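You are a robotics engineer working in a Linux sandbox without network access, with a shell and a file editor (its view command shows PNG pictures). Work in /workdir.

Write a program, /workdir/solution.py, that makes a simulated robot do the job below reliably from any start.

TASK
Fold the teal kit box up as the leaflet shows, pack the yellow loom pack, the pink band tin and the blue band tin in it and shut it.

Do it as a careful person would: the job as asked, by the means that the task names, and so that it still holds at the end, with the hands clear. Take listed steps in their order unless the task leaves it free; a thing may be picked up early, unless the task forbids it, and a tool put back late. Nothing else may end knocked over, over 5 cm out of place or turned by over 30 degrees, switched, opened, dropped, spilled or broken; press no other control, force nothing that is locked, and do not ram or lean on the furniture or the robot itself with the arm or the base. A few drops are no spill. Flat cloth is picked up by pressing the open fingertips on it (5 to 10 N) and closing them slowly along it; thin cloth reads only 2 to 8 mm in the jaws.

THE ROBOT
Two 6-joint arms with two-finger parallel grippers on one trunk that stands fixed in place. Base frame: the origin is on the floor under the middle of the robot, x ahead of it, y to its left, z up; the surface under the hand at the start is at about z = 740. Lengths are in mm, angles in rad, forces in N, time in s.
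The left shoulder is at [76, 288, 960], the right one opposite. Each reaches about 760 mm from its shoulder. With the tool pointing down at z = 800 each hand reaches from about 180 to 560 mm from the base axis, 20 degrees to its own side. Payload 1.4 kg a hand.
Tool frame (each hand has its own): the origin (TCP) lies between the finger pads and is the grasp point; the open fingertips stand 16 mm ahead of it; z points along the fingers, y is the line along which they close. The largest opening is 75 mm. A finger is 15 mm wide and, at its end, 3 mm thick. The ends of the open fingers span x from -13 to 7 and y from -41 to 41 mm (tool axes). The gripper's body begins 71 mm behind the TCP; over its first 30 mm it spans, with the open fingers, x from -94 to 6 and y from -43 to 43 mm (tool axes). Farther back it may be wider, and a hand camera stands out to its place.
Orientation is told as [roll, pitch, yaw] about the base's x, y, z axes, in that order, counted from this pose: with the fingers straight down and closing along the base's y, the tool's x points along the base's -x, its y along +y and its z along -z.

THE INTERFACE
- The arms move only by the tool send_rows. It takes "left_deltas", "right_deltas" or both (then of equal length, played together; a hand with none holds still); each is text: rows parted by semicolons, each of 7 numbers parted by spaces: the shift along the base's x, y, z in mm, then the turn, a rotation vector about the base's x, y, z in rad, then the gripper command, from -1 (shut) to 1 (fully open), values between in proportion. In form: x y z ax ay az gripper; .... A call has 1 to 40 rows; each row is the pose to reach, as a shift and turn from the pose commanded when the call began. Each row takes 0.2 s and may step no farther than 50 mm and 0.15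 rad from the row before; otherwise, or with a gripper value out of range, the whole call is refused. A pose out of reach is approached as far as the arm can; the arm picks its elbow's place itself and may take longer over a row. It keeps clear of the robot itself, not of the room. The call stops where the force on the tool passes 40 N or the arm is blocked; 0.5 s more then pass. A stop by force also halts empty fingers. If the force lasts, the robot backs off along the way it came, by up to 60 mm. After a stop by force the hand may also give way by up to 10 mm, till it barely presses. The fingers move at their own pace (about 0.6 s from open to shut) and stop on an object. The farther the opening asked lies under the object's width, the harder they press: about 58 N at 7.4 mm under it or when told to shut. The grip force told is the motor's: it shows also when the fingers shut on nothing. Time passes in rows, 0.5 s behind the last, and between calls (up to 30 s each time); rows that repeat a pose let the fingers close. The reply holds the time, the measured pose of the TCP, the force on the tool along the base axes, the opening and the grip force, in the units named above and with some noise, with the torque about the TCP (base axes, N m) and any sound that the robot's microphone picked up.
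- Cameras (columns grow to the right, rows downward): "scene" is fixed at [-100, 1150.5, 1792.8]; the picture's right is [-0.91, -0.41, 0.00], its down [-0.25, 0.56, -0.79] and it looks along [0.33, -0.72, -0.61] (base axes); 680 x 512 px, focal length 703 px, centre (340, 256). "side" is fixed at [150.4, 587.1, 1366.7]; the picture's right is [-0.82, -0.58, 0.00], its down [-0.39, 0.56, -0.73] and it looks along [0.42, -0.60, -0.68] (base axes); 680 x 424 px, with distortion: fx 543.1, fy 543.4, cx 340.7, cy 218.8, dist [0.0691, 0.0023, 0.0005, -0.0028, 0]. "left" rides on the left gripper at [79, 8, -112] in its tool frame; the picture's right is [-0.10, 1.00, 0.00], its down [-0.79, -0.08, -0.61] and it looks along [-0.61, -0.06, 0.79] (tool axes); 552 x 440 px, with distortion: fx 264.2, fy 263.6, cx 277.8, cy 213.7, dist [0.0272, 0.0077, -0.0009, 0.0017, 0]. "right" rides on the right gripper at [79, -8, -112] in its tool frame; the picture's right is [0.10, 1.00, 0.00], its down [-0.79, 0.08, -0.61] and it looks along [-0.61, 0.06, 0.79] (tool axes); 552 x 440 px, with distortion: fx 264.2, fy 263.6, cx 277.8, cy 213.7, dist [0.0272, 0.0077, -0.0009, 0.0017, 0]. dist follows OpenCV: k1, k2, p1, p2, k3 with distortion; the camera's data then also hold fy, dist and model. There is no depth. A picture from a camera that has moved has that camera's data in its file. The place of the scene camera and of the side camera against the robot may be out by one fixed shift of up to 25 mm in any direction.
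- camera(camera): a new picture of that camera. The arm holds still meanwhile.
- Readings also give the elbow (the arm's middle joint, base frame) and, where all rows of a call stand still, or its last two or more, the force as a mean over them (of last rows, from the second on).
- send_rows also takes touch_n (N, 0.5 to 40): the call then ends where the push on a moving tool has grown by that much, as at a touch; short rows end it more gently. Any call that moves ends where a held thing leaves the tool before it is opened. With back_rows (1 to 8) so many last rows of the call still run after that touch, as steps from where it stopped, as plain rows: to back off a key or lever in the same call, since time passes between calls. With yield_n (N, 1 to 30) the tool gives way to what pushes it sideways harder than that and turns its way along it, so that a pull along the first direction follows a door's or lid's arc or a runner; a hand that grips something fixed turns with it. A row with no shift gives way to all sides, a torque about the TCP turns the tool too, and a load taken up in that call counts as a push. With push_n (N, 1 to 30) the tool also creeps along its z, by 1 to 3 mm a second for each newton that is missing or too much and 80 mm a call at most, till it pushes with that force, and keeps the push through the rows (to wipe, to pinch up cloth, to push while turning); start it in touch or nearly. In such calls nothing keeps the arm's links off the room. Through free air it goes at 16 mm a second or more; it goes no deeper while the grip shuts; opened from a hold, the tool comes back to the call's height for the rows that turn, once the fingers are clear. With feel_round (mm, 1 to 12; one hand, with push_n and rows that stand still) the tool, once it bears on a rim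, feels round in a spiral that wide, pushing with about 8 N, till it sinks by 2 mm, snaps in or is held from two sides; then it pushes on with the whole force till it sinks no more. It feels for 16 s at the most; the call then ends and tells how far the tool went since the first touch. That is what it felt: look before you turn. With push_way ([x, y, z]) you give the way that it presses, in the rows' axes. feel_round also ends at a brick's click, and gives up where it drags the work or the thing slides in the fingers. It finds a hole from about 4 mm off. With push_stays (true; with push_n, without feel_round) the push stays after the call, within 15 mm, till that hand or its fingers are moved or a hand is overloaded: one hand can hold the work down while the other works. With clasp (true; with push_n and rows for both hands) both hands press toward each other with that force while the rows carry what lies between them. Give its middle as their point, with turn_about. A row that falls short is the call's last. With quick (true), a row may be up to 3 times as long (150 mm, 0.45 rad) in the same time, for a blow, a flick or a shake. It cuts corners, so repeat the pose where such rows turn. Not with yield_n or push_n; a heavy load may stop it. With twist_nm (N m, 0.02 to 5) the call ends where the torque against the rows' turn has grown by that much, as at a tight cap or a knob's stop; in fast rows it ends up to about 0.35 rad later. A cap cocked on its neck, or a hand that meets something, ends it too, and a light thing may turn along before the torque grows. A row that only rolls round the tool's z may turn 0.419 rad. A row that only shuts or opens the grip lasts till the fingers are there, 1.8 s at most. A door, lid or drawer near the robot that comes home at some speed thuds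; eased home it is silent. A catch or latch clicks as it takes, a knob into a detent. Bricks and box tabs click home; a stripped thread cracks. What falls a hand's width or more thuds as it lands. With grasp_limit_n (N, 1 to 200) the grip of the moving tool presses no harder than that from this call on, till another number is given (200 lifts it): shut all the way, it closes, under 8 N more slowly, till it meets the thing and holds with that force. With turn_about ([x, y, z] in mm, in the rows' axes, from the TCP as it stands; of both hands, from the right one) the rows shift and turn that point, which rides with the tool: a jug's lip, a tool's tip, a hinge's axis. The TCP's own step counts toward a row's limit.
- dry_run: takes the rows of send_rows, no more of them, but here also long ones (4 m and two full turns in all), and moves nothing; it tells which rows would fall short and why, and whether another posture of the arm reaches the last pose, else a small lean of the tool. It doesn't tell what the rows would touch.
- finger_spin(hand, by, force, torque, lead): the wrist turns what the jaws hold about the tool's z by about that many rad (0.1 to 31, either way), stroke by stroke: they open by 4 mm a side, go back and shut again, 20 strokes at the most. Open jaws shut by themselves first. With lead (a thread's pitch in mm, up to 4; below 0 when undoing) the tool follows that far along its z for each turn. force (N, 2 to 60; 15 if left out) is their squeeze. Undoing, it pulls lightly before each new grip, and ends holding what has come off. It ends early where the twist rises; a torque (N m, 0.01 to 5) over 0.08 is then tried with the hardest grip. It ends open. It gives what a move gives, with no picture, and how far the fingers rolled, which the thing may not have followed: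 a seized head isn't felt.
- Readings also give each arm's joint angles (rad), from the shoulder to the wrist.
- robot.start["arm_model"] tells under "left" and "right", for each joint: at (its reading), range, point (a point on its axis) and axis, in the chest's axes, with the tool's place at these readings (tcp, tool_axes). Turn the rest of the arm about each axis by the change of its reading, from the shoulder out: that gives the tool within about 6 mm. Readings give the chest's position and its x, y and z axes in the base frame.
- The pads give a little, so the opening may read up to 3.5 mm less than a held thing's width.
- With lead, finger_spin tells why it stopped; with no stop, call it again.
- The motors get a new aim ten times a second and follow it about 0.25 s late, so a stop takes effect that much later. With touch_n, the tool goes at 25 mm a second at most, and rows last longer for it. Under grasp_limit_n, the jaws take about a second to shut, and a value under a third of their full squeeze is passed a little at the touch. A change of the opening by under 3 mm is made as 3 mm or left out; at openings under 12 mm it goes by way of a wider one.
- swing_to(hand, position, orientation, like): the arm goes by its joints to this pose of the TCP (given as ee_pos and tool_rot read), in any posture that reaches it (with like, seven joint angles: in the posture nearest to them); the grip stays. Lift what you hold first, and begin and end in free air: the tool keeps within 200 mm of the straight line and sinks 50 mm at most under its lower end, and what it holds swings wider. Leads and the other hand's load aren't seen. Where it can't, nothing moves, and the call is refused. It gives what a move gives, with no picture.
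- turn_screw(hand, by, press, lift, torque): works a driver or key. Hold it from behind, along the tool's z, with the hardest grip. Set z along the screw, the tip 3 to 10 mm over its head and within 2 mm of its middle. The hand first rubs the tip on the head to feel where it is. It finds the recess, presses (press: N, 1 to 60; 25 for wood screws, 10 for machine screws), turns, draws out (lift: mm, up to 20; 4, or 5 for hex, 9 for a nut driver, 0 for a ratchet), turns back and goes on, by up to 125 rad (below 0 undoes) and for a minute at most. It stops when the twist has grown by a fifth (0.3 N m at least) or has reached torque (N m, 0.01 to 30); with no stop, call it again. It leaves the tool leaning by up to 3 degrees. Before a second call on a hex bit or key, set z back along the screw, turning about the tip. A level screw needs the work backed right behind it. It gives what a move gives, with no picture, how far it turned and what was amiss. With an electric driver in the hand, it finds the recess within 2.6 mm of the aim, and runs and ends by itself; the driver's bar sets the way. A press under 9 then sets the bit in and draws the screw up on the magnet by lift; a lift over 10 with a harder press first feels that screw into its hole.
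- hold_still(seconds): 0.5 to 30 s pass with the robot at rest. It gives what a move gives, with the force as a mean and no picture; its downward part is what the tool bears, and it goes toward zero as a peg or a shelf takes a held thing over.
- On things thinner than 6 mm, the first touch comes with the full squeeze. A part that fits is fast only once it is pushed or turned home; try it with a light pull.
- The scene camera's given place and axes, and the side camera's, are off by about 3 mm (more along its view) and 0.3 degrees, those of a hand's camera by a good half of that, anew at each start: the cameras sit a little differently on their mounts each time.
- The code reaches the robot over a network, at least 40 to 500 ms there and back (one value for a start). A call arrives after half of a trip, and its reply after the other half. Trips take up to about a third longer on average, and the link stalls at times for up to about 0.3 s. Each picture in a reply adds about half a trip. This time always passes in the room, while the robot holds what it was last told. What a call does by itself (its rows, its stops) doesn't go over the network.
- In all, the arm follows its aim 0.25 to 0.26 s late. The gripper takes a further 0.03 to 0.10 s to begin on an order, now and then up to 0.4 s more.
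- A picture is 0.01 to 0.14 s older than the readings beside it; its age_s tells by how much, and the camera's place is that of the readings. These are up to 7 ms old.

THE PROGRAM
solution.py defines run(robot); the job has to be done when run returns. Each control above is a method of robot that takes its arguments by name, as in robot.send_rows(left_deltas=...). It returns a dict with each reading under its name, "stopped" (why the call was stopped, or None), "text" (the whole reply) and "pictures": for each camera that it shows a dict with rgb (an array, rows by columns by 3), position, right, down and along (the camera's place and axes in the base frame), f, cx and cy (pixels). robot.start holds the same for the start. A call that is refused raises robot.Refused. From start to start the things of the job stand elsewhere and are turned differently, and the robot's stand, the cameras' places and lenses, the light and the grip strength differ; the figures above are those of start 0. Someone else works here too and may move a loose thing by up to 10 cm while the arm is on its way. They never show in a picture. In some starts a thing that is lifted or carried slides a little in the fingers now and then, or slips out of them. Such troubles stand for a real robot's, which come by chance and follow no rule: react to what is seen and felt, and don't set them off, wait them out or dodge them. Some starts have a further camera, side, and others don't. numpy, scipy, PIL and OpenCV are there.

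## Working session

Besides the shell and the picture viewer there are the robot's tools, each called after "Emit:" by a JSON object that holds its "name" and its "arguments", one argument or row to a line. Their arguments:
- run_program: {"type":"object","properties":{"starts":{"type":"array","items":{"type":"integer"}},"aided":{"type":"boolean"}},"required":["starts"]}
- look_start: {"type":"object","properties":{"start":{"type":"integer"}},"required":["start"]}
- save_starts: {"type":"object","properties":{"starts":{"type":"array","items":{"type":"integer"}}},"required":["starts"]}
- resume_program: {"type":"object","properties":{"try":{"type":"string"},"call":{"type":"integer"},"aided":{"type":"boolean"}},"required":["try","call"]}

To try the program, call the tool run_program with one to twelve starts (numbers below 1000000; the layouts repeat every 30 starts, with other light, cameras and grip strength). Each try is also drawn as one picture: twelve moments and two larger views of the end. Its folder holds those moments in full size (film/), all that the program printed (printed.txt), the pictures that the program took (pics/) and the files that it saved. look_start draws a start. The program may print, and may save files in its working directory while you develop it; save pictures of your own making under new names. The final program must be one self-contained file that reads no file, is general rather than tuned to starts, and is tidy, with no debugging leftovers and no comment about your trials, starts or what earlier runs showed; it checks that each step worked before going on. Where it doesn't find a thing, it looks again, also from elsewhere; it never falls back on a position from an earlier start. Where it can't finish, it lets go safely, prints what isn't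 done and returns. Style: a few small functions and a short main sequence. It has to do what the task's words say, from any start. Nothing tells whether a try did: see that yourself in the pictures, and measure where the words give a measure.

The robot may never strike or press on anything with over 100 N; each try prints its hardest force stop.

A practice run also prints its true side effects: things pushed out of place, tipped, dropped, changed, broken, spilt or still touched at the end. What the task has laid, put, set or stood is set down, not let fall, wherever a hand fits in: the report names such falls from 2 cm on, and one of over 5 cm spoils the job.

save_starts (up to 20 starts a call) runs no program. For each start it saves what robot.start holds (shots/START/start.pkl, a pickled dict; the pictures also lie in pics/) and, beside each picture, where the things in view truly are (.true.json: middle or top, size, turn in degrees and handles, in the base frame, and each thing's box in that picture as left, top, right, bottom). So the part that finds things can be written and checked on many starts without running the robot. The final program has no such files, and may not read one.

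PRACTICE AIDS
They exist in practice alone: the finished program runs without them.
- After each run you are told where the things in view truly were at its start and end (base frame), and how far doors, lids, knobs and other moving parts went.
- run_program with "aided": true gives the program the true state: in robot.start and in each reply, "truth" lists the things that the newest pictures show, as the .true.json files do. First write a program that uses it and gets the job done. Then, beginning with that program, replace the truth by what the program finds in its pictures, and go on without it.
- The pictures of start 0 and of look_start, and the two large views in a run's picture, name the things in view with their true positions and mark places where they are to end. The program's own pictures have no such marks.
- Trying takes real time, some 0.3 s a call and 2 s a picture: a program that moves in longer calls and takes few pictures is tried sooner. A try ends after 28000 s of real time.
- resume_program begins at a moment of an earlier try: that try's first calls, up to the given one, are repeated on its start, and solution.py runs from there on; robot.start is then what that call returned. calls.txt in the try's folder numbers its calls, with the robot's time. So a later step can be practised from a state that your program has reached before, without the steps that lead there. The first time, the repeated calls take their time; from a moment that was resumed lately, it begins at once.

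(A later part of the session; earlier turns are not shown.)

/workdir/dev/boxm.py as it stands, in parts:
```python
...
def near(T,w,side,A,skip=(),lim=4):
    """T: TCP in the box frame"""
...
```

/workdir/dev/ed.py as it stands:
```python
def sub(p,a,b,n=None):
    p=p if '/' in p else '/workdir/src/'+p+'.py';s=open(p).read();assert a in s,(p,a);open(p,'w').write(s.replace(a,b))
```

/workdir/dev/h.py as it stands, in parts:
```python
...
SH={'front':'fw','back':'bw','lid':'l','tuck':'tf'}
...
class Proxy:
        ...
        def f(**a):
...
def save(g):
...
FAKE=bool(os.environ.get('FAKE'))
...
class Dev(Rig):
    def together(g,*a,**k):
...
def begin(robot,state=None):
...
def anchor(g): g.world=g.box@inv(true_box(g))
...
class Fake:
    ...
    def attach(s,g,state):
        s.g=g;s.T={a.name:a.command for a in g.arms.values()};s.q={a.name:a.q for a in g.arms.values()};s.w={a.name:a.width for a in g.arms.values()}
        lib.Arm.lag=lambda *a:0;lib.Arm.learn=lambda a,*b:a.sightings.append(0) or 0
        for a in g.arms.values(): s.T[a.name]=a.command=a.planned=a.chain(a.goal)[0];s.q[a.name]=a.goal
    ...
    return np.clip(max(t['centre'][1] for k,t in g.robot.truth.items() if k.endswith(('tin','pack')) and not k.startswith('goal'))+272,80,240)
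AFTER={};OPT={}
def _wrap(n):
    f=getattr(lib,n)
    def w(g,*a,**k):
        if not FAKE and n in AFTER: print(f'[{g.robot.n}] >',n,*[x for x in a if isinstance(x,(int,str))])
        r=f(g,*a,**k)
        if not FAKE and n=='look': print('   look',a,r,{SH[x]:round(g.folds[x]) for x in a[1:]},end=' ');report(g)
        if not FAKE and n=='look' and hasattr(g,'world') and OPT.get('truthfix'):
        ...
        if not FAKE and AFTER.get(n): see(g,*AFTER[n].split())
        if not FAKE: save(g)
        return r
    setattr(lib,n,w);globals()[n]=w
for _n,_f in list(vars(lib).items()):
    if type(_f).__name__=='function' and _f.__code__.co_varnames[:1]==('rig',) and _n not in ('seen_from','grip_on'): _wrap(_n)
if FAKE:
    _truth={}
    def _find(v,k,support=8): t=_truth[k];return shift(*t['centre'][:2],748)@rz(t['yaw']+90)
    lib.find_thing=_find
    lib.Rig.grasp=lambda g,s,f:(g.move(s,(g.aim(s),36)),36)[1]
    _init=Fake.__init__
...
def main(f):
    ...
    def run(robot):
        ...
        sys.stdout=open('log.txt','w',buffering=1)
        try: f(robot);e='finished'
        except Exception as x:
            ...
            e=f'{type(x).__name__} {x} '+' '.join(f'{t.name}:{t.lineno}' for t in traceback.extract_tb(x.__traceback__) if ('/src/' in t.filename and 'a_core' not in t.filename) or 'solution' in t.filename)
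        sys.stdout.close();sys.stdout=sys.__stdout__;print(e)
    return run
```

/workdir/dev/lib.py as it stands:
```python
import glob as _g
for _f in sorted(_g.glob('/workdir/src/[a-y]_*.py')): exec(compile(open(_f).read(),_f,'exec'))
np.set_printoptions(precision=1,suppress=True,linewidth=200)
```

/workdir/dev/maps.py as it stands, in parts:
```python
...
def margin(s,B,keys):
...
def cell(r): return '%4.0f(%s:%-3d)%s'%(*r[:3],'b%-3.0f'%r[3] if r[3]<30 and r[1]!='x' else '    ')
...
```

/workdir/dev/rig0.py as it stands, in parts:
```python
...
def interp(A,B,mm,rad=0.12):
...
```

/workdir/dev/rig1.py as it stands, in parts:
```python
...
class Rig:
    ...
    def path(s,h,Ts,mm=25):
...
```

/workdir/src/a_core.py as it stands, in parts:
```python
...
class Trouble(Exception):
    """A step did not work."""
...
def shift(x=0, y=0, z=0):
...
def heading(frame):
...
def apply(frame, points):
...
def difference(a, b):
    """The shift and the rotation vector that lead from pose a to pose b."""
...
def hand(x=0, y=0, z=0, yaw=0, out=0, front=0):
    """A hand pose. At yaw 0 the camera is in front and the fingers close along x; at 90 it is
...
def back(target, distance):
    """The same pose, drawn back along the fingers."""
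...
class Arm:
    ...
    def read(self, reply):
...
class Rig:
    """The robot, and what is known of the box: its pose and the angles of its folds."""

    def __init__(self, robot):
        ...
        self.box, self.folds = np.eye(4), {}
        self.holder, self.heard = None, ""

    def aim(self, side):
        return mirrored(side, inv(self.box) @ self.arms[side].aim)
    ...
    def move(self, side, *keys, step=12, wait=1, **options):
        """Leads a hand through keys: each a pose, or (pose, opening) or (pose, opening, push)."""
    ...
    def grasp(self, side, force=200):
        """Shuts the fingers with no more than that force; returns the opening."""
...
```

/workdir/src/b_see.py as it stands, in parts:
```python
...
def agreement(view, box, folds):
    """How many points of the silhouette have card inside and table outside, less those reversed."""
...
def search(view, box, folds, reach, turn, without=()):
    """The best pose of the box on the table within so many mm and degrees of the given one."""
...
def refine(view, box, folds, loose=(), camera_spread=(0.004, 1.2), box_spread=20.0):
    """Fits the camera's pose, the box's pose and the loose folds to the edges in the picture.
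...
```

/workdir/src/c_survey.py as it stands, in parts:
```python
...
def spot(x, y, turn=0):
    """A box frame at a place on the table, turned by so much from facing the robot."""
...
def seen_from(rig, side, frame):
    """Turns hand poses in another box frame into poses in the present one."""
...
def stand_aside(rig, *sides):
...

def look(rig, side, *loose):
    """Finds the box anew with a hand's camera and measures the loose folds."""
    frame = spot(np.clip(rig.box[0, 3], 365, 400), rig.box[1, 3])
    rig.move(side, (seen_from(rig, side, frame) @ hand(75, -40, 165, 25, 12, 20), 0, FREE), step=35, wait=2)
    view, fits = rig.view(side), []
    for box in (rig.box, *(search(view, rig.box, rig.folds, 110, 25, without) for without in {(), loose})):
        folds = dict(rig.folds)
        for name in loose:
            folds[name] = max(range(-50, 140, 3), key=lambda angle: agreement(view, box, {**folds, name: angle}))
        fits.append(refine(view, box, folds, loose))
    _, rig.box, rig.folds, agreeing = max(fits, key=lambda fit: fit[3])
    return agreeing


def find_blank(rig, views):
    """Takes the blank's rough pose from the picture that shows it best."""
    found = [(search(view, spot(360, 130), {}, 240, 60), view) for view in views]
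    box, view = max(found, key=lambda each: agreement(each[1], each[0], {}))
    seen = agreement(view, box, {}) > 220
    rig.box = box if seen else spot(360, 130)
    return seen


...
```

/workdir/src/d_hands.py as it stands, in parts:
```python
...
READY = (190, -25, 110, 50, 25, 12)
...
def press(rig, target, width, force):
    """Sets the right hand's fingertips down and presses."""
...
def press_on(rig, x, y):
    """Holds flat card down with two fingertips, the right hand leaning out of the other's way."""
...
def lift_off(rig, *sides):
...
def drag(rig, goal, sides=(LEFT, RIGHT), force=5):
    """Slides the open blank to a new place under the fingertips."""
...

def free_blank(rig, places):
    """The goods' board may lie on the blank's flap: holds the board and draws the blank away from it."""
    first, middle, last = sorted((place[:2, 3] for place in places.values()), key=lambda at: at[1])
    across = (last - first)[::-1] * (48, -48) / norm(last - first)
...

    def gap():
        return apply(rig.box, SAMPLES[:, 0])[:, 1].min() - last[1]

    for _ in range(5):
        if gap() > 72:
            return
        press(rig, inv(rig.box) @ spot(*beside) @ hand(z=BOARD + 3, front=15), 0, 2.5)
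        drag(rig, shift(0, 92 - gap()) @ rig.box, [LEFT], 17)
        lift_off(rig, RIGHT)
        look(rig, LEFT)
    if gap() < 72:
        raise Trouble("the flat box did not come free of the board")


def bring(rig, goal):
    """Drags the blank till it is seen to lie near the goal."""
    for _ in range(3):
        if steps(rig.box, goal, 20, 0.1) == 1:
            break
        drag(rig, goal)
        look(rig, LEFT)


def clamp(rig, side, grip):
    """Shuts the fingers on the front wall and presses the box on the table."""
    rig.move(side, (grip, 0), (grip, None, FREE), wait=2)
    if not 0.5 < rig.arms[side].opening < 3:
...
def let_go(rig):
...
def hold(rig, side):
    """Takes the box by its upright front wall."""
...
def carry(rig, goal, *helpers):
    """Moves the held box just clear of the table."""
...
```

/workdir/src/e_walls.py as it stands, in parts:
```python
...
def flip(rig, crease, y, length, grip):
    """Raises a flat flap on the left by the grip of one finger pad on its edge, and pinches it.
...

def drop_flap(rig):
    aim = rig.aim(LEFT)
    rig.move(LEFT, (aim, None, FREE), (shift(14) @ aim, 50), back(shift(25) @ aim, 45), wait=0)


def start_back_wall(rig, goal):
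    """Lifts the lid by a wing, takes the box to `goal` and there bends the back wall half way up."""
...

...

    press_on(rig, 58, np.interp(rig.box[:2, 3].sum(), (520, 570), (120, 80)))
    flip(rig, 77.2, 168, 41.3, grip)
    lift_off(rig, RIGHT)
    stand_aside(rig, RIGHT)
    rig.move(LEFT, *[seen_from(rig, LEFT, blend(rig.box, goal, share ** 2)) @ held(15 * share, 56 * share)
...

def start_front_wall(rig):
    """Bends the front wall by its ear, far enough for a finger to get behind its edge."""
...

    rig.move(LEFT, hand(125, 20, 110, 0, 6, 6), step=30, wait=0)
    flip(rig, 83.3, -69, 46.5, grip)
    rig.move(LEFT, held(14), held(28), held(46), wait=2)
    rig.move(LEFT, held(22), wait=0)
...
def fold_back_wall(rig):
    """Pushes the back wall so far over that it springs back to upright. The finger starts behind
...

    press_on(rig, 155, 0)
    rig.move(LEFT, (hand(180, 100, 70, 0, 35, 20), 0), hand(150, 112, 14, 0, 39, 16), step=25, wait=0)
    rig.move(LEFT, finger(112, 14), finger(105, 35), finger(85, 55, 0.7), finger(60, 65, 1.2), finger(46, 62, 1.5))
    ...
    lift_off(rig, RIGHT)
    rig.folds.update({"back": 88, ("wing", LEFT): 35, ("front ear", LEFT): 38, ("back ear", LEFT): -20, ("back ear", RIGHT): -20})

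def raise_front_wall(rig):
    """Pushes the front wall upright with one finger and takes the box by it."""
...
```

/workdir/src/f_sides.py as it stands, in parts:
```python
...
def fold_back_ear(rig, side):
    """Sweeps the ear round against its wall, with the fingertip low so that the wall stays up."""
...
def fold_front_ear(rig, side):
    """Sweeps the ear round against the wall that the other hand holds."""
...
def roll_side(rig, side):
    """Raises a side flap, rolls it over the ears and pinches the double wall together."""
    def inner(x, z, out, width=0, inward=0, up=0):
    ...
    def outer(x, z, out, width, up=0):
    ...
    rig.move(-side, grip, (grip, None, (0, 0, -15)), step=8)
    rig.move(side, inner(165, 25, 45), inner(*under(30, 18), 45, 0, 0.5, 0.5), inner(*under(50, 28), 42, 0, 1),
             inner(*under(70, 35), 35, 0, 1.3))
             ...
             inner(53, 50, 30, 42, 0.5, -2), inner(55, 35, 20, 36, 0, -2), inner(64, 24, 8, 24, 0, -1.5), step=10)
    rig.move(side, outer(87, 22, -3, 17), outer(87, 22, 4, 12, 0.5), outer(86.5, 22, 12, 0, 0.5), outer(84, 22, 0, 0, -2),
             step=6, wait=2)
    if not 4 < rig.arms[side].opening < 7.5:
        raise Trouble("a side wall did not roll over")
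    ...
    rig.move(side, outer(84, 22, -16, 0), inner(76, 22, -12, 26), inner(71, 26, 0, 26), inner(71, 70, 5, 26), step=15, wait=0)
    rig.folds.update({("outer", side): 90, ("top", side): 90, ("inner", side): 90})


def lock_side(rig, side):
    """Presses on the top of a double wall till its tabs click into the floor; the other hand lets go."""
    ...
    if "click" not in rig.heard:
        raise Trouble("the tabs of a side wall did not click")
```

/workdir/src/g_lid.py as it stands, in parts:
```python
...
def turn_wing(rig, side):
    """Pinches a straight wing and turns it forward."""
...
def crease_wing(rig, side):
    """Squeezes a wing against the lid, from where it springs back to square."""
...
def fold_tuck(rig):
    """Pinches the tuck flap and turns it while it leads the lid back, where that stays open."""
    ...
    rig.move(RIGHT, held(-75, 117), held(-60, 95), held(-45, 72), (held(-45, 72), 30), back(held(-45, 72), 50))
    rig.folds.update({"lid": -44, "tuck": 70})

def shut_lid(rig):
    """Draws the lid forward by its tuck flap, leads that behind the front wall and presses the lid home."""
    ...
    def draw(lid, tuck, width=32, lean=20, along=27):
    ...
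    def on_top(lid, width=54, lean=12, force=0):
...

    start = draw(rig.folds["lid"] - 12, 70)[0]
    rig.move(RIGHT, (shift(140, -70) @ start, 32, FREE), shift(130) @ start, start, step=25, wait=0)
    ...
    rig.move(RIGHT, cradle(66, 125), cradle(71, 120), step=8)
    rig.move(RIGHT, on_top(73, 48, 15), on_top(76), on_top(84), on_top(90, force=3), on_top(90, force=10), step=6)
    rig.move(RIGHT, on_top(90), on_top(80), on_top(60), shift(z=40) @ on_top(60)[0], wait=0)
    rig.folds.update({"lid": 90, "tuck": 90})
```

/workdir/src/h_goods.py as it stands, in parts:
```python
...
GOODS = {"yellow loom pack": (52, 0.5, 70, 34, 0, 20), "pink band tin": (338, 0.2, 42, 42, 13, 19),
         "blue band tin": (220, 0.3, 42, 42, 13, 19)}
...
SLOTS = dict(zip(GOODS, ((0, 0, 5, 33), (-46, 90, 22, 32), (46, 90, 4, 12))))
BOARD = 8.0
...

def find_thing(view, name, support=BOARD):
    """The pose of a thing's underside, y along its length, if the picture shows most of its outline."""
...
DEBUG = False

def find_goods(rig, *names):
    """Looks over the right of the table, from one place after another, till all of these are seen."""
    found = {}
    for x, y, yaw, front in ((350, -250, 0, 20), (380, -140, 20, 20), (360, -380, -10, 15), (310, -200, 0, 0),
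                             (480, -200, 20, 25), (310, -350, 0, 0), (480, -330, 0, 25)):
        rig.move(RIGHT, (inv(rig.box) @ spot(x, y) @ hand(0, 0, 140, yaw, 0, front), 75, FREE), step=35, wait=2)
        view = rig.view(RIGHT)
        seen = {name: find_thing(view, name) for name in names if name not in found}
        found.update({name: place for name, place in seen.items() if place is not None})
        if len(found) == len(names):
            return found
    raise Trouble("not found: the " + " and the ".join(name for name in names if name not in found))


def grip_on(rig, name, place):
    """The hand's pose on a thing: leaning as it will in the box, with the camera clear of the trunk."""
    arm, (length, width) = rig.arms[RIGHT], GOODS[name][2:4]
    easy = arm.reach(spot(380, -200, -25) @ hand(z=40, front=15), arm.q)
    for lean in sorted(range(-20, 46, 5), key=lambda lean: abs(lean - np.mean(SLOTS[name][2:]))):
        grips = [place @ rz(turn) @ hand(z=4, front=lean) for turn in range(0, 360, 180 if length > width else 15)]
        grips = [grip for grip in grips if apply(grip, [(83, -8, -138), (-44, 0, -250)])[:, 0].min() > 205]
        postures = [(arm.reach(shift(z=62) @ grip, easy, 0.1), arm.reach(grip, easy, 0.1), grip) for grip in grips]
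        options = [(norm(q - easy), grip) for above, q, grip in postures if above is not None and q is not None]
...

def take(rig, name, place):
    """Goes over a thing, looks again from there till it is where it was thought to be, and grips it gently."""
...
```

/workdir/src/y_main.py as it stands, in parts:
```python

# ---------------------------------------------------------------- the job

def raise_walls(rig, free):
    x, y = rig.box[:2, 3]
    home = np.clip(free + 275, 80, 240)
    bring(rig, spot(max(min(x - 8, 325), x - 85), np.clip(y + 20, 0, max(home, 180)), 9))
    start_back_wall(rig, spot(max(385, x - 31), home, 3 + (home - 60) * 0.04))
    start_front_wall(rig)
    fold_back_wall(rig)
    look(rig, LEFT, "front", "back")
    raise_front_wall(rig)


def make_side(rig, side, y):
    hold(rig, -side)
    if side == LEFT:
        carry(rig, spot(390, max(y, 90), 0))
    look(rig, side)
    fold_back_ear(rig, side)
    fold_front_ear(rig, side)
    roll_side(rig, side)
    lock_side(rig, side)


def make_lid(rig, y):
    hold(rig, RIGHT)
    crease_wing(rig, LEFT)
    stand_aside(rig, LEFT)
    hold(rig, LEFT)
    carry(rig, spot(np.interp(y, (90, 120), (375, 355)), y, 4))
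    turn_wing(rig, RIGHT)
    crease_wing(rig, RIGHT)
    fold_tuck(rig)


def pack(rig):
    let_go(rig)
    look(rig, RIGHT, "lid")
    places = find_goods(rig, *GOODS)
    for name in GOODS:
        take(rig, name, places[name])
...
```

View /workdir/pics/a.png

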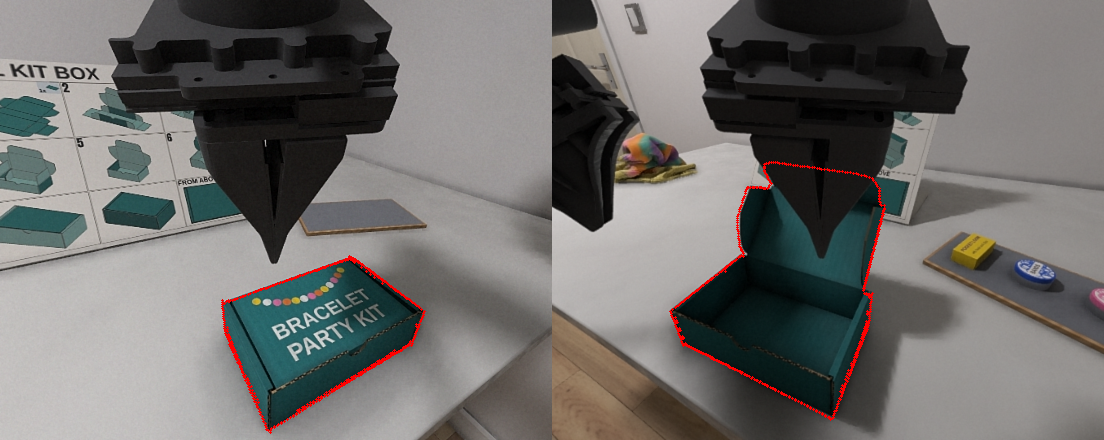

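```bash
cd /workdir && cp -r src bak/src_108 && python3 - <<'E'
import sys;sys.path.insert(0,'dev')
from ed import sub
# core
sub('a_core','''        self.holder, self.heard = None, ""
''','''        self.holder, self.heard = None, ""
        self.places, self.load, self.goods_edge = {}, None, 0
''')
sub('a_core','''    """The robot, and what is known of the box: its pose and the angles of its folds."""
''','''    """The robot, and what is known of the job: the box's pose and folds, the hand that holds it,
    the sounds heard, the places of the goods and which of them the right hand carries."""
''')
# look
s=open('src/c_survey.py').read()
a=s.index('def look(');b=s.index('def find_blank')
s=s[:a]+'''def look(rig, side, *loose):
    """Finds the box anew with a hand's camera and measures the loose folds; returns the picture."""
    for place, reach in (((75, -40, 165, 25, 12, 20), 110), ((130, -20, 175, 45, 20, 20), 170)):
        frame = spot(np.clip(rig.box[0, 3], 365, 400), rig.box[1, 3])
        rig.move(side, (seen_from(rig, side, frame) @ hand(*place), 0, FREE), step=35, wait=2)
        view, fits = rig.view(side), []
        for box in (rig.box, *(search(view, rig.box, rig.folds, reach, 25, without) for without in {(), loose})):
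            folds = dict(rig.folds)
            for name in loose:
                folds[name] = max(range(-50, 140, 3), key=lambda angle: agreement(view, box, {**folds, name: angle}))
            fits.append(refine(view, box, folds, loose))
        camera, box, folds, agreeing = max(fits, key=lambda fit: fit[3])
        if DEBUG: print('agreeing', agreeing, end='')
        if agreeing > 115:
            view.pose, rig.box, rig.folds = camera, box, folds
            return view
    raise Trouble("the box is not seen clearly")


'''+s[b:]
open('src/c_survey.py','w').write(s)
# hands
sub('d_hands','def free_blank(rig, places):','def free_blank(rig):')
sub('d_hands','for place in places.values()), key','for place in rig.places.values()), key')
sub('d_hands','''    def gap():
        return apply(rig.box, SAMPLES[:, 0])[:, 1].min() - last[1]

    for _ in range(5):
        if gap() > 72:
            return
        press(rig, inv(rig.box) @ spot(*beside) @ hand(z=BOARD + 3, front=15), 0, 2.5)
        drag(rig, shift(0, 92 - gap()) @ rig.box, [LEFT], 17)
        lift_off(rig, RIGHT)
        look(rig, LEFT)
    if gap() < 72:
        raise Trouble("the flat box did not come free of the board")''','''    for _ in range(3):
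        gap = apply(rig.box, SAMPLES[:, 0])[:, 1].min() - last[1]
        if gap > 72:
            rig.goods_edge = last[1]
            return stand_aside(rig, RIGHT)
        press(rig, inv(rig.box) @ spot(*beside) @ hand(z=BOARD + 3, front=15), 0, 2.5)
        drag(rig, shift(0, 92 - gap) @ rig.box, [LEFT], 17)
        lift_off(rig, RIGHT)
        look(rig, LEFT)
    raise Trouble("the flat box did not come free of the board")''')
sub('d_hands','''    first, middle, last = sorted''','''    find_goods(rig, *GOODS)
    first, middle, last = sorted''')
s=open('src/d_hands.py').read()
s+='''

def withdraw(rig):
    """After a trouble: the holding hand presses the box down again, the others draw back."""
    if rig.holder and rig.arms[rig.holder].opening < 0.5:
        rig.holder = None
    if rig.load and rig.arms[RIGHT].opening < GOODS[rig.load][3] - 8:
        rig.load = None
    for side, arm in rig.arms.items():
        aim = rig.aim(side)
        if side == rig.holder:
            rig.move(side, (shift(z=37 - aim[2, 3]) @ aim, 0, (0, 0, -15)))
        elif aim[2, 3] < 160:
            width = 0 if side == RIGHT and rig.load else arm.opening + 18
            rig.move(side, (aim, width, FREE), aim, back(aim, 20), shift(z=max(85 - aim[2, 3], 20)) @ back(aim, 45), wait=0)
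    for side in NAME:
        if side != rig.holder:
            rig.move(side, hand(*READY), step=25, wait=0)
            stand_aside(rig, side)
'''
open('src/d_hands.py','w').write(s)
# walls
sub('e_walls','''    drop_flap(rig)
    rig.folds.update({"back": 37, ("wing", LEFT): 43})''','''    drop_flap(rig)
    lift_off(rig, RIGHT)''')
sub('e_walls','''    flip(rig, 77.2, 168, 41.3, grip)
''','''    flip(rig, 77.2, 168, 41.3, grip)
    rig.folds["wing", LEFT] = 43
''')
sub('e_walls','''    rig.move(LEFT, hand(125, 20, 110, 0, 6, 6), step=30, wait=0)
    flip(rig, 83.3, -69, 46.5, grip)
''','''    rig.move(LEFT, hand(140, -20, 110, 0, 6, 6), step=30, wait=0)
    press_on(rig, 60, -5)
    flip(rig, 83.3, -69, 46.5, grip)
    rig.folds["front ear", LEFT] = 45
''')
sub('e_walls','''    lift_off(rig, RIGHT)
    rig.folds.update({"front": 19, ("front ear", LEFT): 45})''','''    lift_off(rig, RIGHT)''')
sub('e_walls','''    press_on(rig, 155, 0)
''','''    rig.move(LEFT, hand(*READY), step=30, wait=0)
    press_on(rig, 155, 0)
''')
sub('e_walls','rig.folds.update({"back": 88, ("wing"','rig.folds.update({("wing"')
# sides
sub('f_sides','''    rig.move(side, outer(87, 22, -3, 17), outer(87, 22, 4, 12, 0.5), outer(86.5, 22, 12, 0, 0.5), outer(84, 22, 0, 0, -2),
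             step=6, wait=2)
''','''    pinch = outer(87, 22, -3, 17), outer(87, 22, 4, 12, 0.5), outer(86.5, 22, 12, 0, 0.5), outer(84, 22, 0, 0, -2)
    rig.together({side: pinch, -side: [(grip, None, (0, 0, -force)) for force in (6, 6, 6, 15)]}, step=6, wait=2)
''')
sub('f_sides','''    rig.move(side, inner(165, 25, 45),''','''    rig.folds.update({("outer", side): 45, ("top", side): 35, ("inner", side): 35})
    rig.move(side, inner(165, 25, 45),''')
sub('f_sides','''    rig.folds.update({("outer", side): 90, ("top", side): 90, ("inner", side): 90})
''','')
sub('f_sides','''        raise Trouble("the tabs of a side wall did not click")
''','''        raise Trouble("the tabs of a side wall did not click")
    rig.folds.update({("outer", side): 90, ("top", side): 90, ("inner", side): 90})
''')
# lid
sub('g_lid','''on_top(90, force=10), step=6)
''','''on_top(90, force=10), step=6)
    if rig.tip(RIGHT)[2, 3] - rig.aim(RIGHT)[2, 3] > 8:
        raise Trouble("the lid does not go down")
''')
sub('g_lid','''    rig.folds.update({"lid": -44, "tuck": 70})''','''    rig.folds["tuck"] = 70''')
sub('g_lid','''    rig.folds.update({"lid": 90, "tuck": 90})
''','''    rig.folds["tuck"] = 90
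''')
sub('g_lid','start = draw(rig.folds["lid"] - 12, 70)[0]','start = draw(-62, 70)[0]')
# goods
s=open('src/h_goods.py').read()
s=s.replace('def find_thing(view, name, support=BOARD):','def find_thing(view, name, support=BOARD - 1):')
a=s.index('def find_goods');b=s.index('def grip_on')
s=s[:a]+'''def find_goods(rig, *names):
    """Looks over the table, from one place after another, till all of these are seen."""
    for x, y, yaw, front in ((350, -250, 0, 20), (380, -140, 20, 20), (360, -380, -10, 15), (310, -200, 0, 0),
                             (480, -200, 20, 25), (310, -350, 0, 0), (480, -330, 0, 25), (310, -80, 30, 0)):
        rig.move(RIGHT, (inv(rig.box) @ spot(x, y) @ hand(0, 0, 140, yaw, 0, front), 75, FREE), step=35, wait=2)
        view = rig.view(RIGHT)
        seen = {name: find_thing(view, name) for name in names}
        rig.places.update({name: place for name, place in seen.items() if place is not None})
        names = [name for name in names if seen[name] is None]
        if not names:
            return
    raise Trouble("not found: the " + " and the ".join(names))


def lies_in_box(rig, view, name):
    """Whether the picture shows the thing on the box's floor."""
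    place = find_thing(view, name, CARD)
    if DEBUG and place is not None: print('in box at', (inv(rig.box) @ place)[:2, 3], round(heading(inv(rig.box) @ place)), end=' ')
    return place is not None and np.all(np.abs((inv(rig.box) @ place)[:2, 3]) < (68, 36))


'''+s[b:]
a=s.index('def take(')
s=s[:a]+'''def take(rig, name):
    """Goes over a thing, looks again from there till it is where it was thought to be, and grips it gently."""
    width = GOODS[name][3]
    find_goods(rig, name)
    for _ in range(4):
        expected = rig.places[name]
        rig.move(RIGHT, (shift(z=60) @ grip_on(rig, name, expected), width + 28, FREE), step=30, wait=2)
        place = find_thing(rig.view(RIGHT), name)
        if place is None:
            find_goods(rig, name)
            continue
        rig.places[name] = place
        if norm(difference(place, expected)[0]) < 15:
            break
    else:
        raise Trouble(f"the {name} is not seen clearly")
    grip = grip_on(rig, name, place)
    rig.move(RIGHT, shift(z=30) @ grip, grip, shift(z=-5) @ grip, step=8)
    above = rig.tip(RIGHT)[2, 3] - grip[2, 3]
    if above > 12:
        raise Trouble(f"a finger came down on the {name}")
    rig.move(RIGHT, shift(z=above + 1) @ grip, wait=0)
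    if not width - 7 < rig.grasp(RIGHT, 10) < width + 4:
        raise Trouble(f"the {name} is not between the fingers")
    rig.load = name
    rig.move(RIGHT, shift(z=45) @ rig.aim(RIGHT), wait=0)


def set_down(rig, target):
    """Lowers the carried thing till it stands, opens and rises."""
    rig.move(RIGHT, shift(z=6) @ target, (target, None, (0, 0, -2)), step=7)
    if rig.tip(RIGHT)[2, 3] - target[2, 3] > 12:
        raise Trouble(f"something is in the way of the {rig.load}")
    rig.load = None
    rig.move(RIGHT, (target, rig.arms[RIGHT].opening + 14, FREE), target, target, shift(z=40) @ target, step=20, wait=0)
    rig.move(RIGHT, shift(z=64) @ target, step=20, wait=0, grasp_limit_n=200)


def put(rig, name):
    """Carries the held thing in front of the lid's wing into the box and sets it down."""
    x, yaw, least, most = SLOTS[name]
    lean = np.clip(-np.degrees(np.arcsin(rig.aim(RIGHT)[2, 0])), least, most)
    slot = shift(x, 3) @ rz(yaw) @ hand(z=CARD + 3, front=lean)
    over, beside = shift(z=64) @ slot, shift(185 - x, -20, 60) @ slot
    rig.move(RIGHT, beside, shift(0, -15) @ over, over, step=20)
    rig.move(RIGHT, shift(z=30) @ slot, step=7)
    if rig.tip(RIGHT)[2, 3] > 47 or rig.arms[RIGHT].opening < GOODS[name][3] - 7:
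        raise Trouble(f"the {name} does not go into the box")
    set_down(rig, slot)
    rig.move(RIGHT, shift(0, -15) @ over, beside, step=20, wait=0)
'''
open('src/h_goods.py','w').write(s)
open('src/y_main.py','w').write('''

# ---------------------------------------------------------------- the job

def check(rig, side, fold, least, most=180):
    look(rig, side, fold)
    if not least < rig.folds[fold] < most:
        raise Trouble(f"the {fold} stands at {rig.folds[fold]:.0f} degrees")


def packing_spot(rig):
    """Near enough for the right hand to pack the box, and clear of the goods."""
    y = np.clip(rig.goods_edge + 165, 60, 120)
    return spot(np.interp(y, (90, 120), (375, 355)), y, 4)


def bend_back_wall(rig):
    if rig.folds.get("back", 0) < 22:
        x, y = rig.box[:2, 3]
        home = np.clip(rig.goods_edge + 275, 80, 240)
        bring(rig, spot(max(min(x - 8, 325), x - 85), np.clip(y + 20, 0, max(home, 180)), 9))
        start_back_wall(rig, spot(max(385, x - 31), home, 3 + (home - 60) * 0.04))
    check(rig, LEFT, "back", 22)


def bend_front_wall(rig):
    if rig.folds.get("front", 0) < 13:
        start_front_wall(rig)
    check(rig, LEFT, "front", 13)


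def stand_back_wall(rig):
    if rig.folds["back"] < 84:
        fold_back_wall(rig)
    check(rig, LEFT, "back", 84)


def make_side(rig, side):
    if side == RIGHT and not rig.holder:
        raise_front_wall(rig)
    hold(rig, -side)
    if side == LEFT:
        carry(rig, spot(390, max(packing_spot(rig)[1, 3], 90), 0))
    look(rig, side)
    if rig.folds.get(("outer", side), 0) < 15:
        fold_back_ear(rig, side)
        fold_front_ear(rig, side)
    roll_side(rig, side)
    lock_side(rig, side)


def fold_left_wing(rig):
    hold(rig, RIGHT)
    crease_wing(rig, LEFT)
    stand_aside(rig, LEFT)


def fold_right_wing(rig):
    hold(rig, LEFT)
    carry(rig, packing_spot(rig))
    look(rig, RIGHT)
    rig.move(RIGHT, hand(*READY), step=30, wait=0)
    if rig.folds.get(("wing", RIGHT), 0) < 45:
        turn_wing(rig, RIGHT)
    crease_wing(rig, RIGHT)


def open_lid(rig):
    if rig.folds.get("lid", 0) > -30:
        hold(rig, LEFT)
        fold_tuck(rig)
    let_go(rig)
    check(rig, RIGHT, "lid", -90, -30)


def pack(rig, name):
    if not rig.load:
        if lies_in_box(rig, look(rig, RIGHT), name):
            return
        take(rig, name)
    put(rig, name)
    if not lies_in_box(rig, look(rig, RIGHT), name):
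        raise Trouble(f"the {name} is not seen in the box")


def close(rig):
    if rig.folds["lid"] < 74:
        hold(rig, LEFT)
        carry(rig, spot(398, rig.box[1, 3], 0))
        look(rig, RIGHT)
        rig.move(RIGHT, hand(*READY), step=30, wait=0)
        shut_lid(rig)
        stand_aside(rig, RIGHT)
    check(rig, LEFT, "lid", 74)


# Each step: what it does, its function with its arguments, and the folds to measure after a trouble.
STEPS = [
    ("find the flat box", survey, (), ()),
    ("draw it clear of the goods", free_blank, (), ()),
    ("bend the back wall", bend_back_wall, (), ("back",)),
    ("bend the front wall", bend_front_wall, (), ("front",)),
    ("stand the back wall up", stand_back_wall, (), ("back",)),
    ("fold and lock the right side", make_side, (RIGHT,), (("outer", RIGHT),)),
    ("fold and lock the left side", make_side, (LEFT,), (("outer", LEFT),)),
    ("fold the lid's left wing", fold_left_wing, (), ()),
    ("fold the lid's right wing", fold_right_wing, (), ()),
    ("fold the tuck flap", open_lid, (), ("lid",)),
    *((f"pack the {name}", pack, (name,), ()) for name in GOODS),
    ("shut the lid", close, (), ("lid",))]


def achieve(rig, title, step, arguments, loose):
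    """Does a step; after a trouble it draws back, looks and tries again. Tells whether it worked."""
    for attempt in range(4):
        try:
            if attempt:
                withdraw(rig)
                look(rig, RIGHT if rig.holder == LEFT else LEFT, *loose)
                withdraw(rig)
            step(rig, *arguments)
            return True
        except (Trouble, rig.robot.Refused) as trouble:
            print(f"Trying to {title}: {trouble}")
    return False


def finish(rig):
    """Sets down what is still carried, lets go of the box and takes the hands clear."""
    withdraw(rig)
    if rig.load:
        grip = grip_on(rig, rig.load, rig.places[rig.load])
        rig.move(RIGHT, shift(z=60) @ grip, step=25)
        set_down(rig, grip)
    let_go(rig)
    stand_aside(rig, LEFT, RIGHT)


def run(robot):
    rig = Rig(robot)
    for number, step in enumerate(STEPS):
        if not achieve(rig, *step):
            print("Not done:", "; ".join(title for title, *_ in STEPS[number:]))
            break
    try:
        finish(rig)
    except (Trouble, robot.Refused) as trouble:
        print(f"The hands may not be clear: {trouble}")
''')
E
grep -n "DEBUG" src/*.py | cut -c1-80
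```

```text
src/c_survey.py:36:        if DEBUG: print('agreeing', agreeing, end='')
src/c_survey.py:66:    if DEBUG: print('calibrated', side, len(arm.sightings), r
src/c_survey.py:84:            if DEBUG: print('still', difference(before, rig.b
src/h_goods.py:48:    if DEBUG: print(name[:4], round(best[0], 2), end=' ')
src/h_goods.py:52:DEBUG = False
src/h_goods.py:72:    if DEBUG and place is not None: print('in box at', (inv(ri
```

```bash
cd /workdir && python3 - <<'E'
import sys;sys.path.insert(0,'dev')
from ed import sub
sub('a_core','self.places, self.load, self.goods_edge = {}, None, 0','self.places, self.load, self.lifted, self.goods_edge = {}, None, set(), 0')
sub('c_survey','''measures the loose folds; returns the picture."""''','''measures the loose folds."""''')
sub('c_survey','''        camera, box, folds, agreeing = max(fits''','''        _, box, folds, agreeing = max(fits''')
sub('c_survey','''            view.pose, rig.box, rig.folds = camera, box, folds
            return view''','''            rig.box, rig.folds = box, folds
            return''')
sub('h_goods','''def lies_in_box(rig, view, name):
    """Whether the picture shows the thing on the box's floor."""
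    place = find_thing(view, name, CARD)''','''def lies_in_box(rig, name):
    """Looks into the box: whether the thing is on its floor."""
    rig.move(RIGHT, (hand(0, 10, 110, 0, 0, 8), 75, FREE), step=30, wait=2)
    place = find_thing(rig.view(RIGHT), name, CARD)''')
sub('h_goods','''    find_goods(rig, name)
    for _ in range(4):
        expected''','''    rig.move(RIGHT, hand(*READY), step=30, wait=0)
    for _ in range(4):
        expected''')
sub('h_goods','''    rig.load = name
''','''    rig.load = name
    rig.lifted.add(name)
''')
sub('h_goods','''    rig.move(RIGHT, shift(0, -15) @ over, beside, step=20, wait=0)
''','')
sub('y_main','''        if lies_in_box(rig, look(rig, RIGHT), name):
            return
        take(rig, name)
    put(rig, name)
    if not lies_in_box(rig, look(rig, RIGHT), name):''','''        look(rig, RIGHT)
        if name in rig.lifted and lies_in_box(rig, name):
            return
        take(rig, name)
    put(rig, name)
    if not lies_in_box(rig, name):''')
sub('y_main','''def check(rig, side, fold, least, most=180):
''','''def check(rig, side, fold, least, most=180):
    stand_aside(rig, -side)
''')
sub('y_main','''        stand_aside(rig, RIGHT)
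    check(rig, LEFT, "lid", 74)''','''    check(rig, LEFT, "lid", 74)''')
h='/workdir/dev/h.py'
sub(h,"print('   look',a,r,{","print('',*a[:1],{")
sub(h,"        if not FAKE: save(g)\n        return r","        if FAKE: g.folds.update(POST.get(n,{}))\n        if not FAKE: save(g)\n        return r")
sub(h,"AFTER={};OPT={}","AFTER={};OPT={}\nPOST=dict(start_back_wall={'back':37},start_front_wall={'front':19},fold_back_wall={'back':88},fold_tuck={'lid':-44},shut_lid={'lid':90})")
sub(h,"('seen_from','grip_on')","('seen_from','grip_on','packing_spot')")
sub(h,"    def _find(v,k,support=8): t=_truth[k];return shift(*t['centre'][:2],748)@rz(t['yaw']+90)","    def _find(v,k,support=7): t=_truth[k];return shift(*t['centre'][:2],747)@rz(t['yaw']+90) if support>2 else _truth['g'].box")
sub(h,"        s.g=g;s.T=","        _truth['g']=g;s.g=g;s.T=")
sub(h,"lib.Rig.grasp=lambda g,s,f:(g.move(s,(g.aim(s),36)),36)[1]","lib.Rig.grasp=lambda g,s,f:(g.move(s,(g.aim(s),36)),36)[1]")
s=open(h).read()+'''
def go(g,first=0,last=99):
    for i,st in enumerate(STEPS):
        if not first<=i<=last: continue
        if not FAKE: print(f'[{g.robot.n}] #{i}')
        if not achieve(g,*st): print('Not done:',st[0]);OPT['end']='NOT DONE '+st[0];break
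        if i==0 and not FAKE and 'teal kit box' in g.robot.truth: anchor(g)
    if last==99: finish(g)
'''
s=s.replace("try: f(robot);e='finished'","try: f(robot);e=OPT.get('end','finished')")
s=s.replace("print(e)\n","print(e,*[l.strip()[:150] for l in open('log.txt') if l.startswith('Trying')],sep='\\n')\n")
open(h,'w').write(s)
E
cat > dev/full.py <<'E'
import sys;sys.path.insert(0,'/workdir/dev')
from h import *
AFTER.update(roll_side='scene',lock_side='scene',crease_wing='scene',put='',take='')
lib.DEBUG=not FAKE
@main
def run(robot):
    go(begin(robot))
E
cp dev/full.py solution.py; (HIT=1 python3 dev/fk.py 5,21 > /tmp/a.txt 2>&1 & python3 dev/fk.py 0,6,9,14,29 2>&1; wait; cat /tmp/a.txt) | cut -c1-1500
```

```text
0 ok 640 s | roll_side:58l wrist46 | roll_side:59l wrist46 | lock_side:68l wrist63 | lift_off:30l wrist63 | look:28l arms-15 wrist-15 | hold:108l arms-5 wrist-5 | clamp:88l arms19 wrist50 | clamp:91l arms19 wrist50 | carry:120l arms10 wrist50
6 ok 644 s | roll_side:58l wrist46 | roll_side:59l wrist46 | lock_side:68l wrist63 | lift_off:30l wrist63 | take:108r beam29 | take:112r beam29 | take:113r beam29 | look:28l arms-15 wrist-15 | hold:108l arms-5 wrist-5 | clamp:88l arms19 wrist50 | clamp:91l arms19 wrist50 | carry:120l arms10 wrist50
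9 ok 623 s | roll_side:58l wrist46 | roll_side:59l wrist46 | lock_side:68l wrist63 | lift_off:30l wrist63 | look:28l arms-15 wrist-15 | hold:108l arms-5 wrist-5 | clamp:88l arms19 wrist50 | clamp:91l arms19 wrist50 | carry:120l arms10 wrist50
14 ok 622 s | roll_side:58l wrist46 | roll_side:59l wrist46 | lock_side:68l wrist63 | lift_off:30l wrist63 | look:28l arms-13 wrist-13 | hold:108l arms-3 wrist-3 | clamp:88l arms19 wrist52 | clamp:91l arms19 wrist52 | carry:120l arms10 wrist52
29 ok 626 s | roll_side:58l wrist46 | roll_side:59l wrist46 | lock_side:68l wrist63 | lift_off:30l wrist63 | look:28l arms-15 wrist-15 | hold:108l arms-5 wrist-5 | clamp:88l arms19 wrist50 | clamp:91l arms19 wrist50 | carry:120l arms10 wrist50
5 ok 617 s | fold_back_wall:99l l/llw/palm:-2 | fold_back_ear:11r r/rfe/palm:3 | fold_back_ear:11l l/lfe/palm:2 l/llw/palm:-8 | fold_back_ear:12l l/lfe/palm:3 l/llw/palm:1 | roll_side:58l wrist46 | roll_side:59l wrist46 | lock_side:68l wrist63 | lift_off:30l wrist63 | turn_wing:22r r/tf/palm:4 | fold_tuck:46r r/tf/palm:-16 r/l/palm:-16 r/rlw/palm:-9 r/tf/motor:-5 r/l/motor:1 r/rlw/motor:2 r/rlw/rod:-2 | fold_tuck:47r r/l/palm:-16 r/tf/palm:-16 r/tf/motor:-8 r/rlw/palm:-9 r/tf/rod:3 | look:28l arms-15 wrist-15 | hold:108l arms-5 wrist-5 | clamp:88l arms19 wrist50 | clamp:91l arms19 wrist50 | carry:120l arms10 wrist50
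Trying to pack the yellow loom pack: the right hand cannot reach far enough
Trying to pack the yellow loom pack: the right hand cannot reach far enough
Trying to pack the yellow loom pack: the right hand cannot reach far enough
Trying to pack the yellow loom pack: the right hand cannot reach far enough
Not done: pack the yellow loom pack
21 ok 562 s | fold_back_wall:99l l/llw/palm:-2 | raise_front_wall:121l beam31 | fold_back_ear:11r r/rfe/palm:3 | fold_back_ear:11l l/lfe/palm:2 l/llw/palm:-8 | fold_back_ear:12l l/lfe/palm:3 l/llw/palm:1 | roll_side:58l wrist53 | roll_side:59l wrist53 | lock_side:68l wrist68 | lift_off:30l wrist68 | turn_wing:22r r/tf/palm:4 | fold_tuck:46r r/tf/palm:-16 r/l/palm:-16 r/rlw/palm:-9 r/tf/motor:-5 r/l/motor:1 r/rlw/motor:2 r/rlw/rod:-2 | fold_tuck:47r r/l/palm:-16 r/tf/palm:-16 r/tf/motor:-8 r/rlw/palm:-9 r/tf/rod:4
```

```bash
cd /workdir && python3 - <<'E'
import sys;sys.path.insert(0,'dev')
from ed import sub
sub('d_hands','''        let_go(rig)
        look(rig, side)
        grip = hand(53''','''        let_go(rig)
        rig.move(-side, hand(*READY), step=30, wait=0)
        look(rig, side)
        grip = hand(53''')
sub('y_main','''            print(f"Trying to {title}: {trouble}")
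''','''            print(f"Trying to {title}: {trouble}")
            if DEBUG is not None: print('   at', *[f'{t.name}:{t.lineno}' for t in __import__('traceback').extract_tb(trouble.__traceback__) if '/src/' in t.filename and 'a_core' not in t.filename][1:])
''')
sub('/workdir/dev/h.py',"if l.startswith('Trying')]","if l.startswith(('Trying','   at'))]")
E
python3 dev/fk.py 21 2>&1 | head -3 | cut -c1-300
```

```text
Trying to pack the yellow loom pack: the right hand cannot reach far enough
   at pack:84 lies_in_box:71
Trying to pack the yellow loom pack: the right hand cannot reach far enough
```

```bash
cd /workdir && python3 - <<'E'
import sys;sys.path.insert(0,'dev')
from maps import *
for p in ((0,10,110,0,0,8),(10,5,100,0,5,18),(20,5,100,20,8,15),(25,0,100,30,12,15)):
    print(p,*[cell(margin(RIGHT,spot(x,y,4),[(hand(*p),0)])) for x,y in ((375,60),(375,90),(355,120),(385,130),(345,125))])
    T=hand(*p);print('   cam',apply(T,(79,-8,-128)),boxm.near(T@inv(TIP),75,-1,{SH[n]:v for n,v in {'front':90,'back':90,'lid':-40,'tuck':70,('wing',1):92,('wing',-1):92}.items()},('floor',)))
E
```

```text
(0, 10, 110, 0, 0, 8)   17(4:0  )        3(4:0  )      -99(x:0  )      -99(x:0  )      -99(x:0  )    
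   cam [  8.  -86.  225.8] {}
(10, 5, 100, 0, 5, 18)   43(4:0  )       39(4:0  )       36(4:0  )       29(4:0  )       36(4:0  )    
   cam [  26.5 -109.7  196.3] {}
(20, 5, 100, 20, 8, 15)   43(4:0  )       39(4:0  )       36(4:0  )       29(4:0  )       36(4:0  )    
   cam [ 68.8 -97.2 199.3] {}
(25, 0, 100, 30, 12, 15)   48(4:0  )       45(4:0  )       43(4:0  )       37(4:0  )       43(4:0  )    
   cam [ 92.7 -95.3 195. ] {}
```

```bash
cd /workdir && python3 - <<'E'
import sys;sys.path.insert(0,'dev')
from ed import sub
sub('h_goods','hand(0, 10, 110, 0, 0, 8)','hand(10, 15, 105, 0, 5, 16)')
E
(python3 dev/fk.py 21,1,2,3,7,8,10,13 > /tmp/a.txt 2>&1 & python3 dev/fk.py 15,16,17,18,19,22,23,25 2>&1; wait; cat /tmp/a.txt) | sed -E 's/\| (roll_side:5[89]l|lock_side:68l|lift_off:30l) wrist[4-6][0-9] ?//g' | cut -c1-400
```

```text
15 ok 629 s 
16 ok 627 s 
17 ok 629 s 
18 ok 629 s | take:108r beam27 | take:112r beam28 | take:113r beam28
19 ok 629 s 
22 ok 625 s 
23 ok 630 s 
25 ok 628 s 
21 ok 627 s | raise_front_wall:121l beam31 
1 ok 625 s 
2 ok 632 s 
3 ok 648 s 
7 ok 624 s 
8 ok 626 s 
10 ok 626 s 
13 ok 624 s 
```

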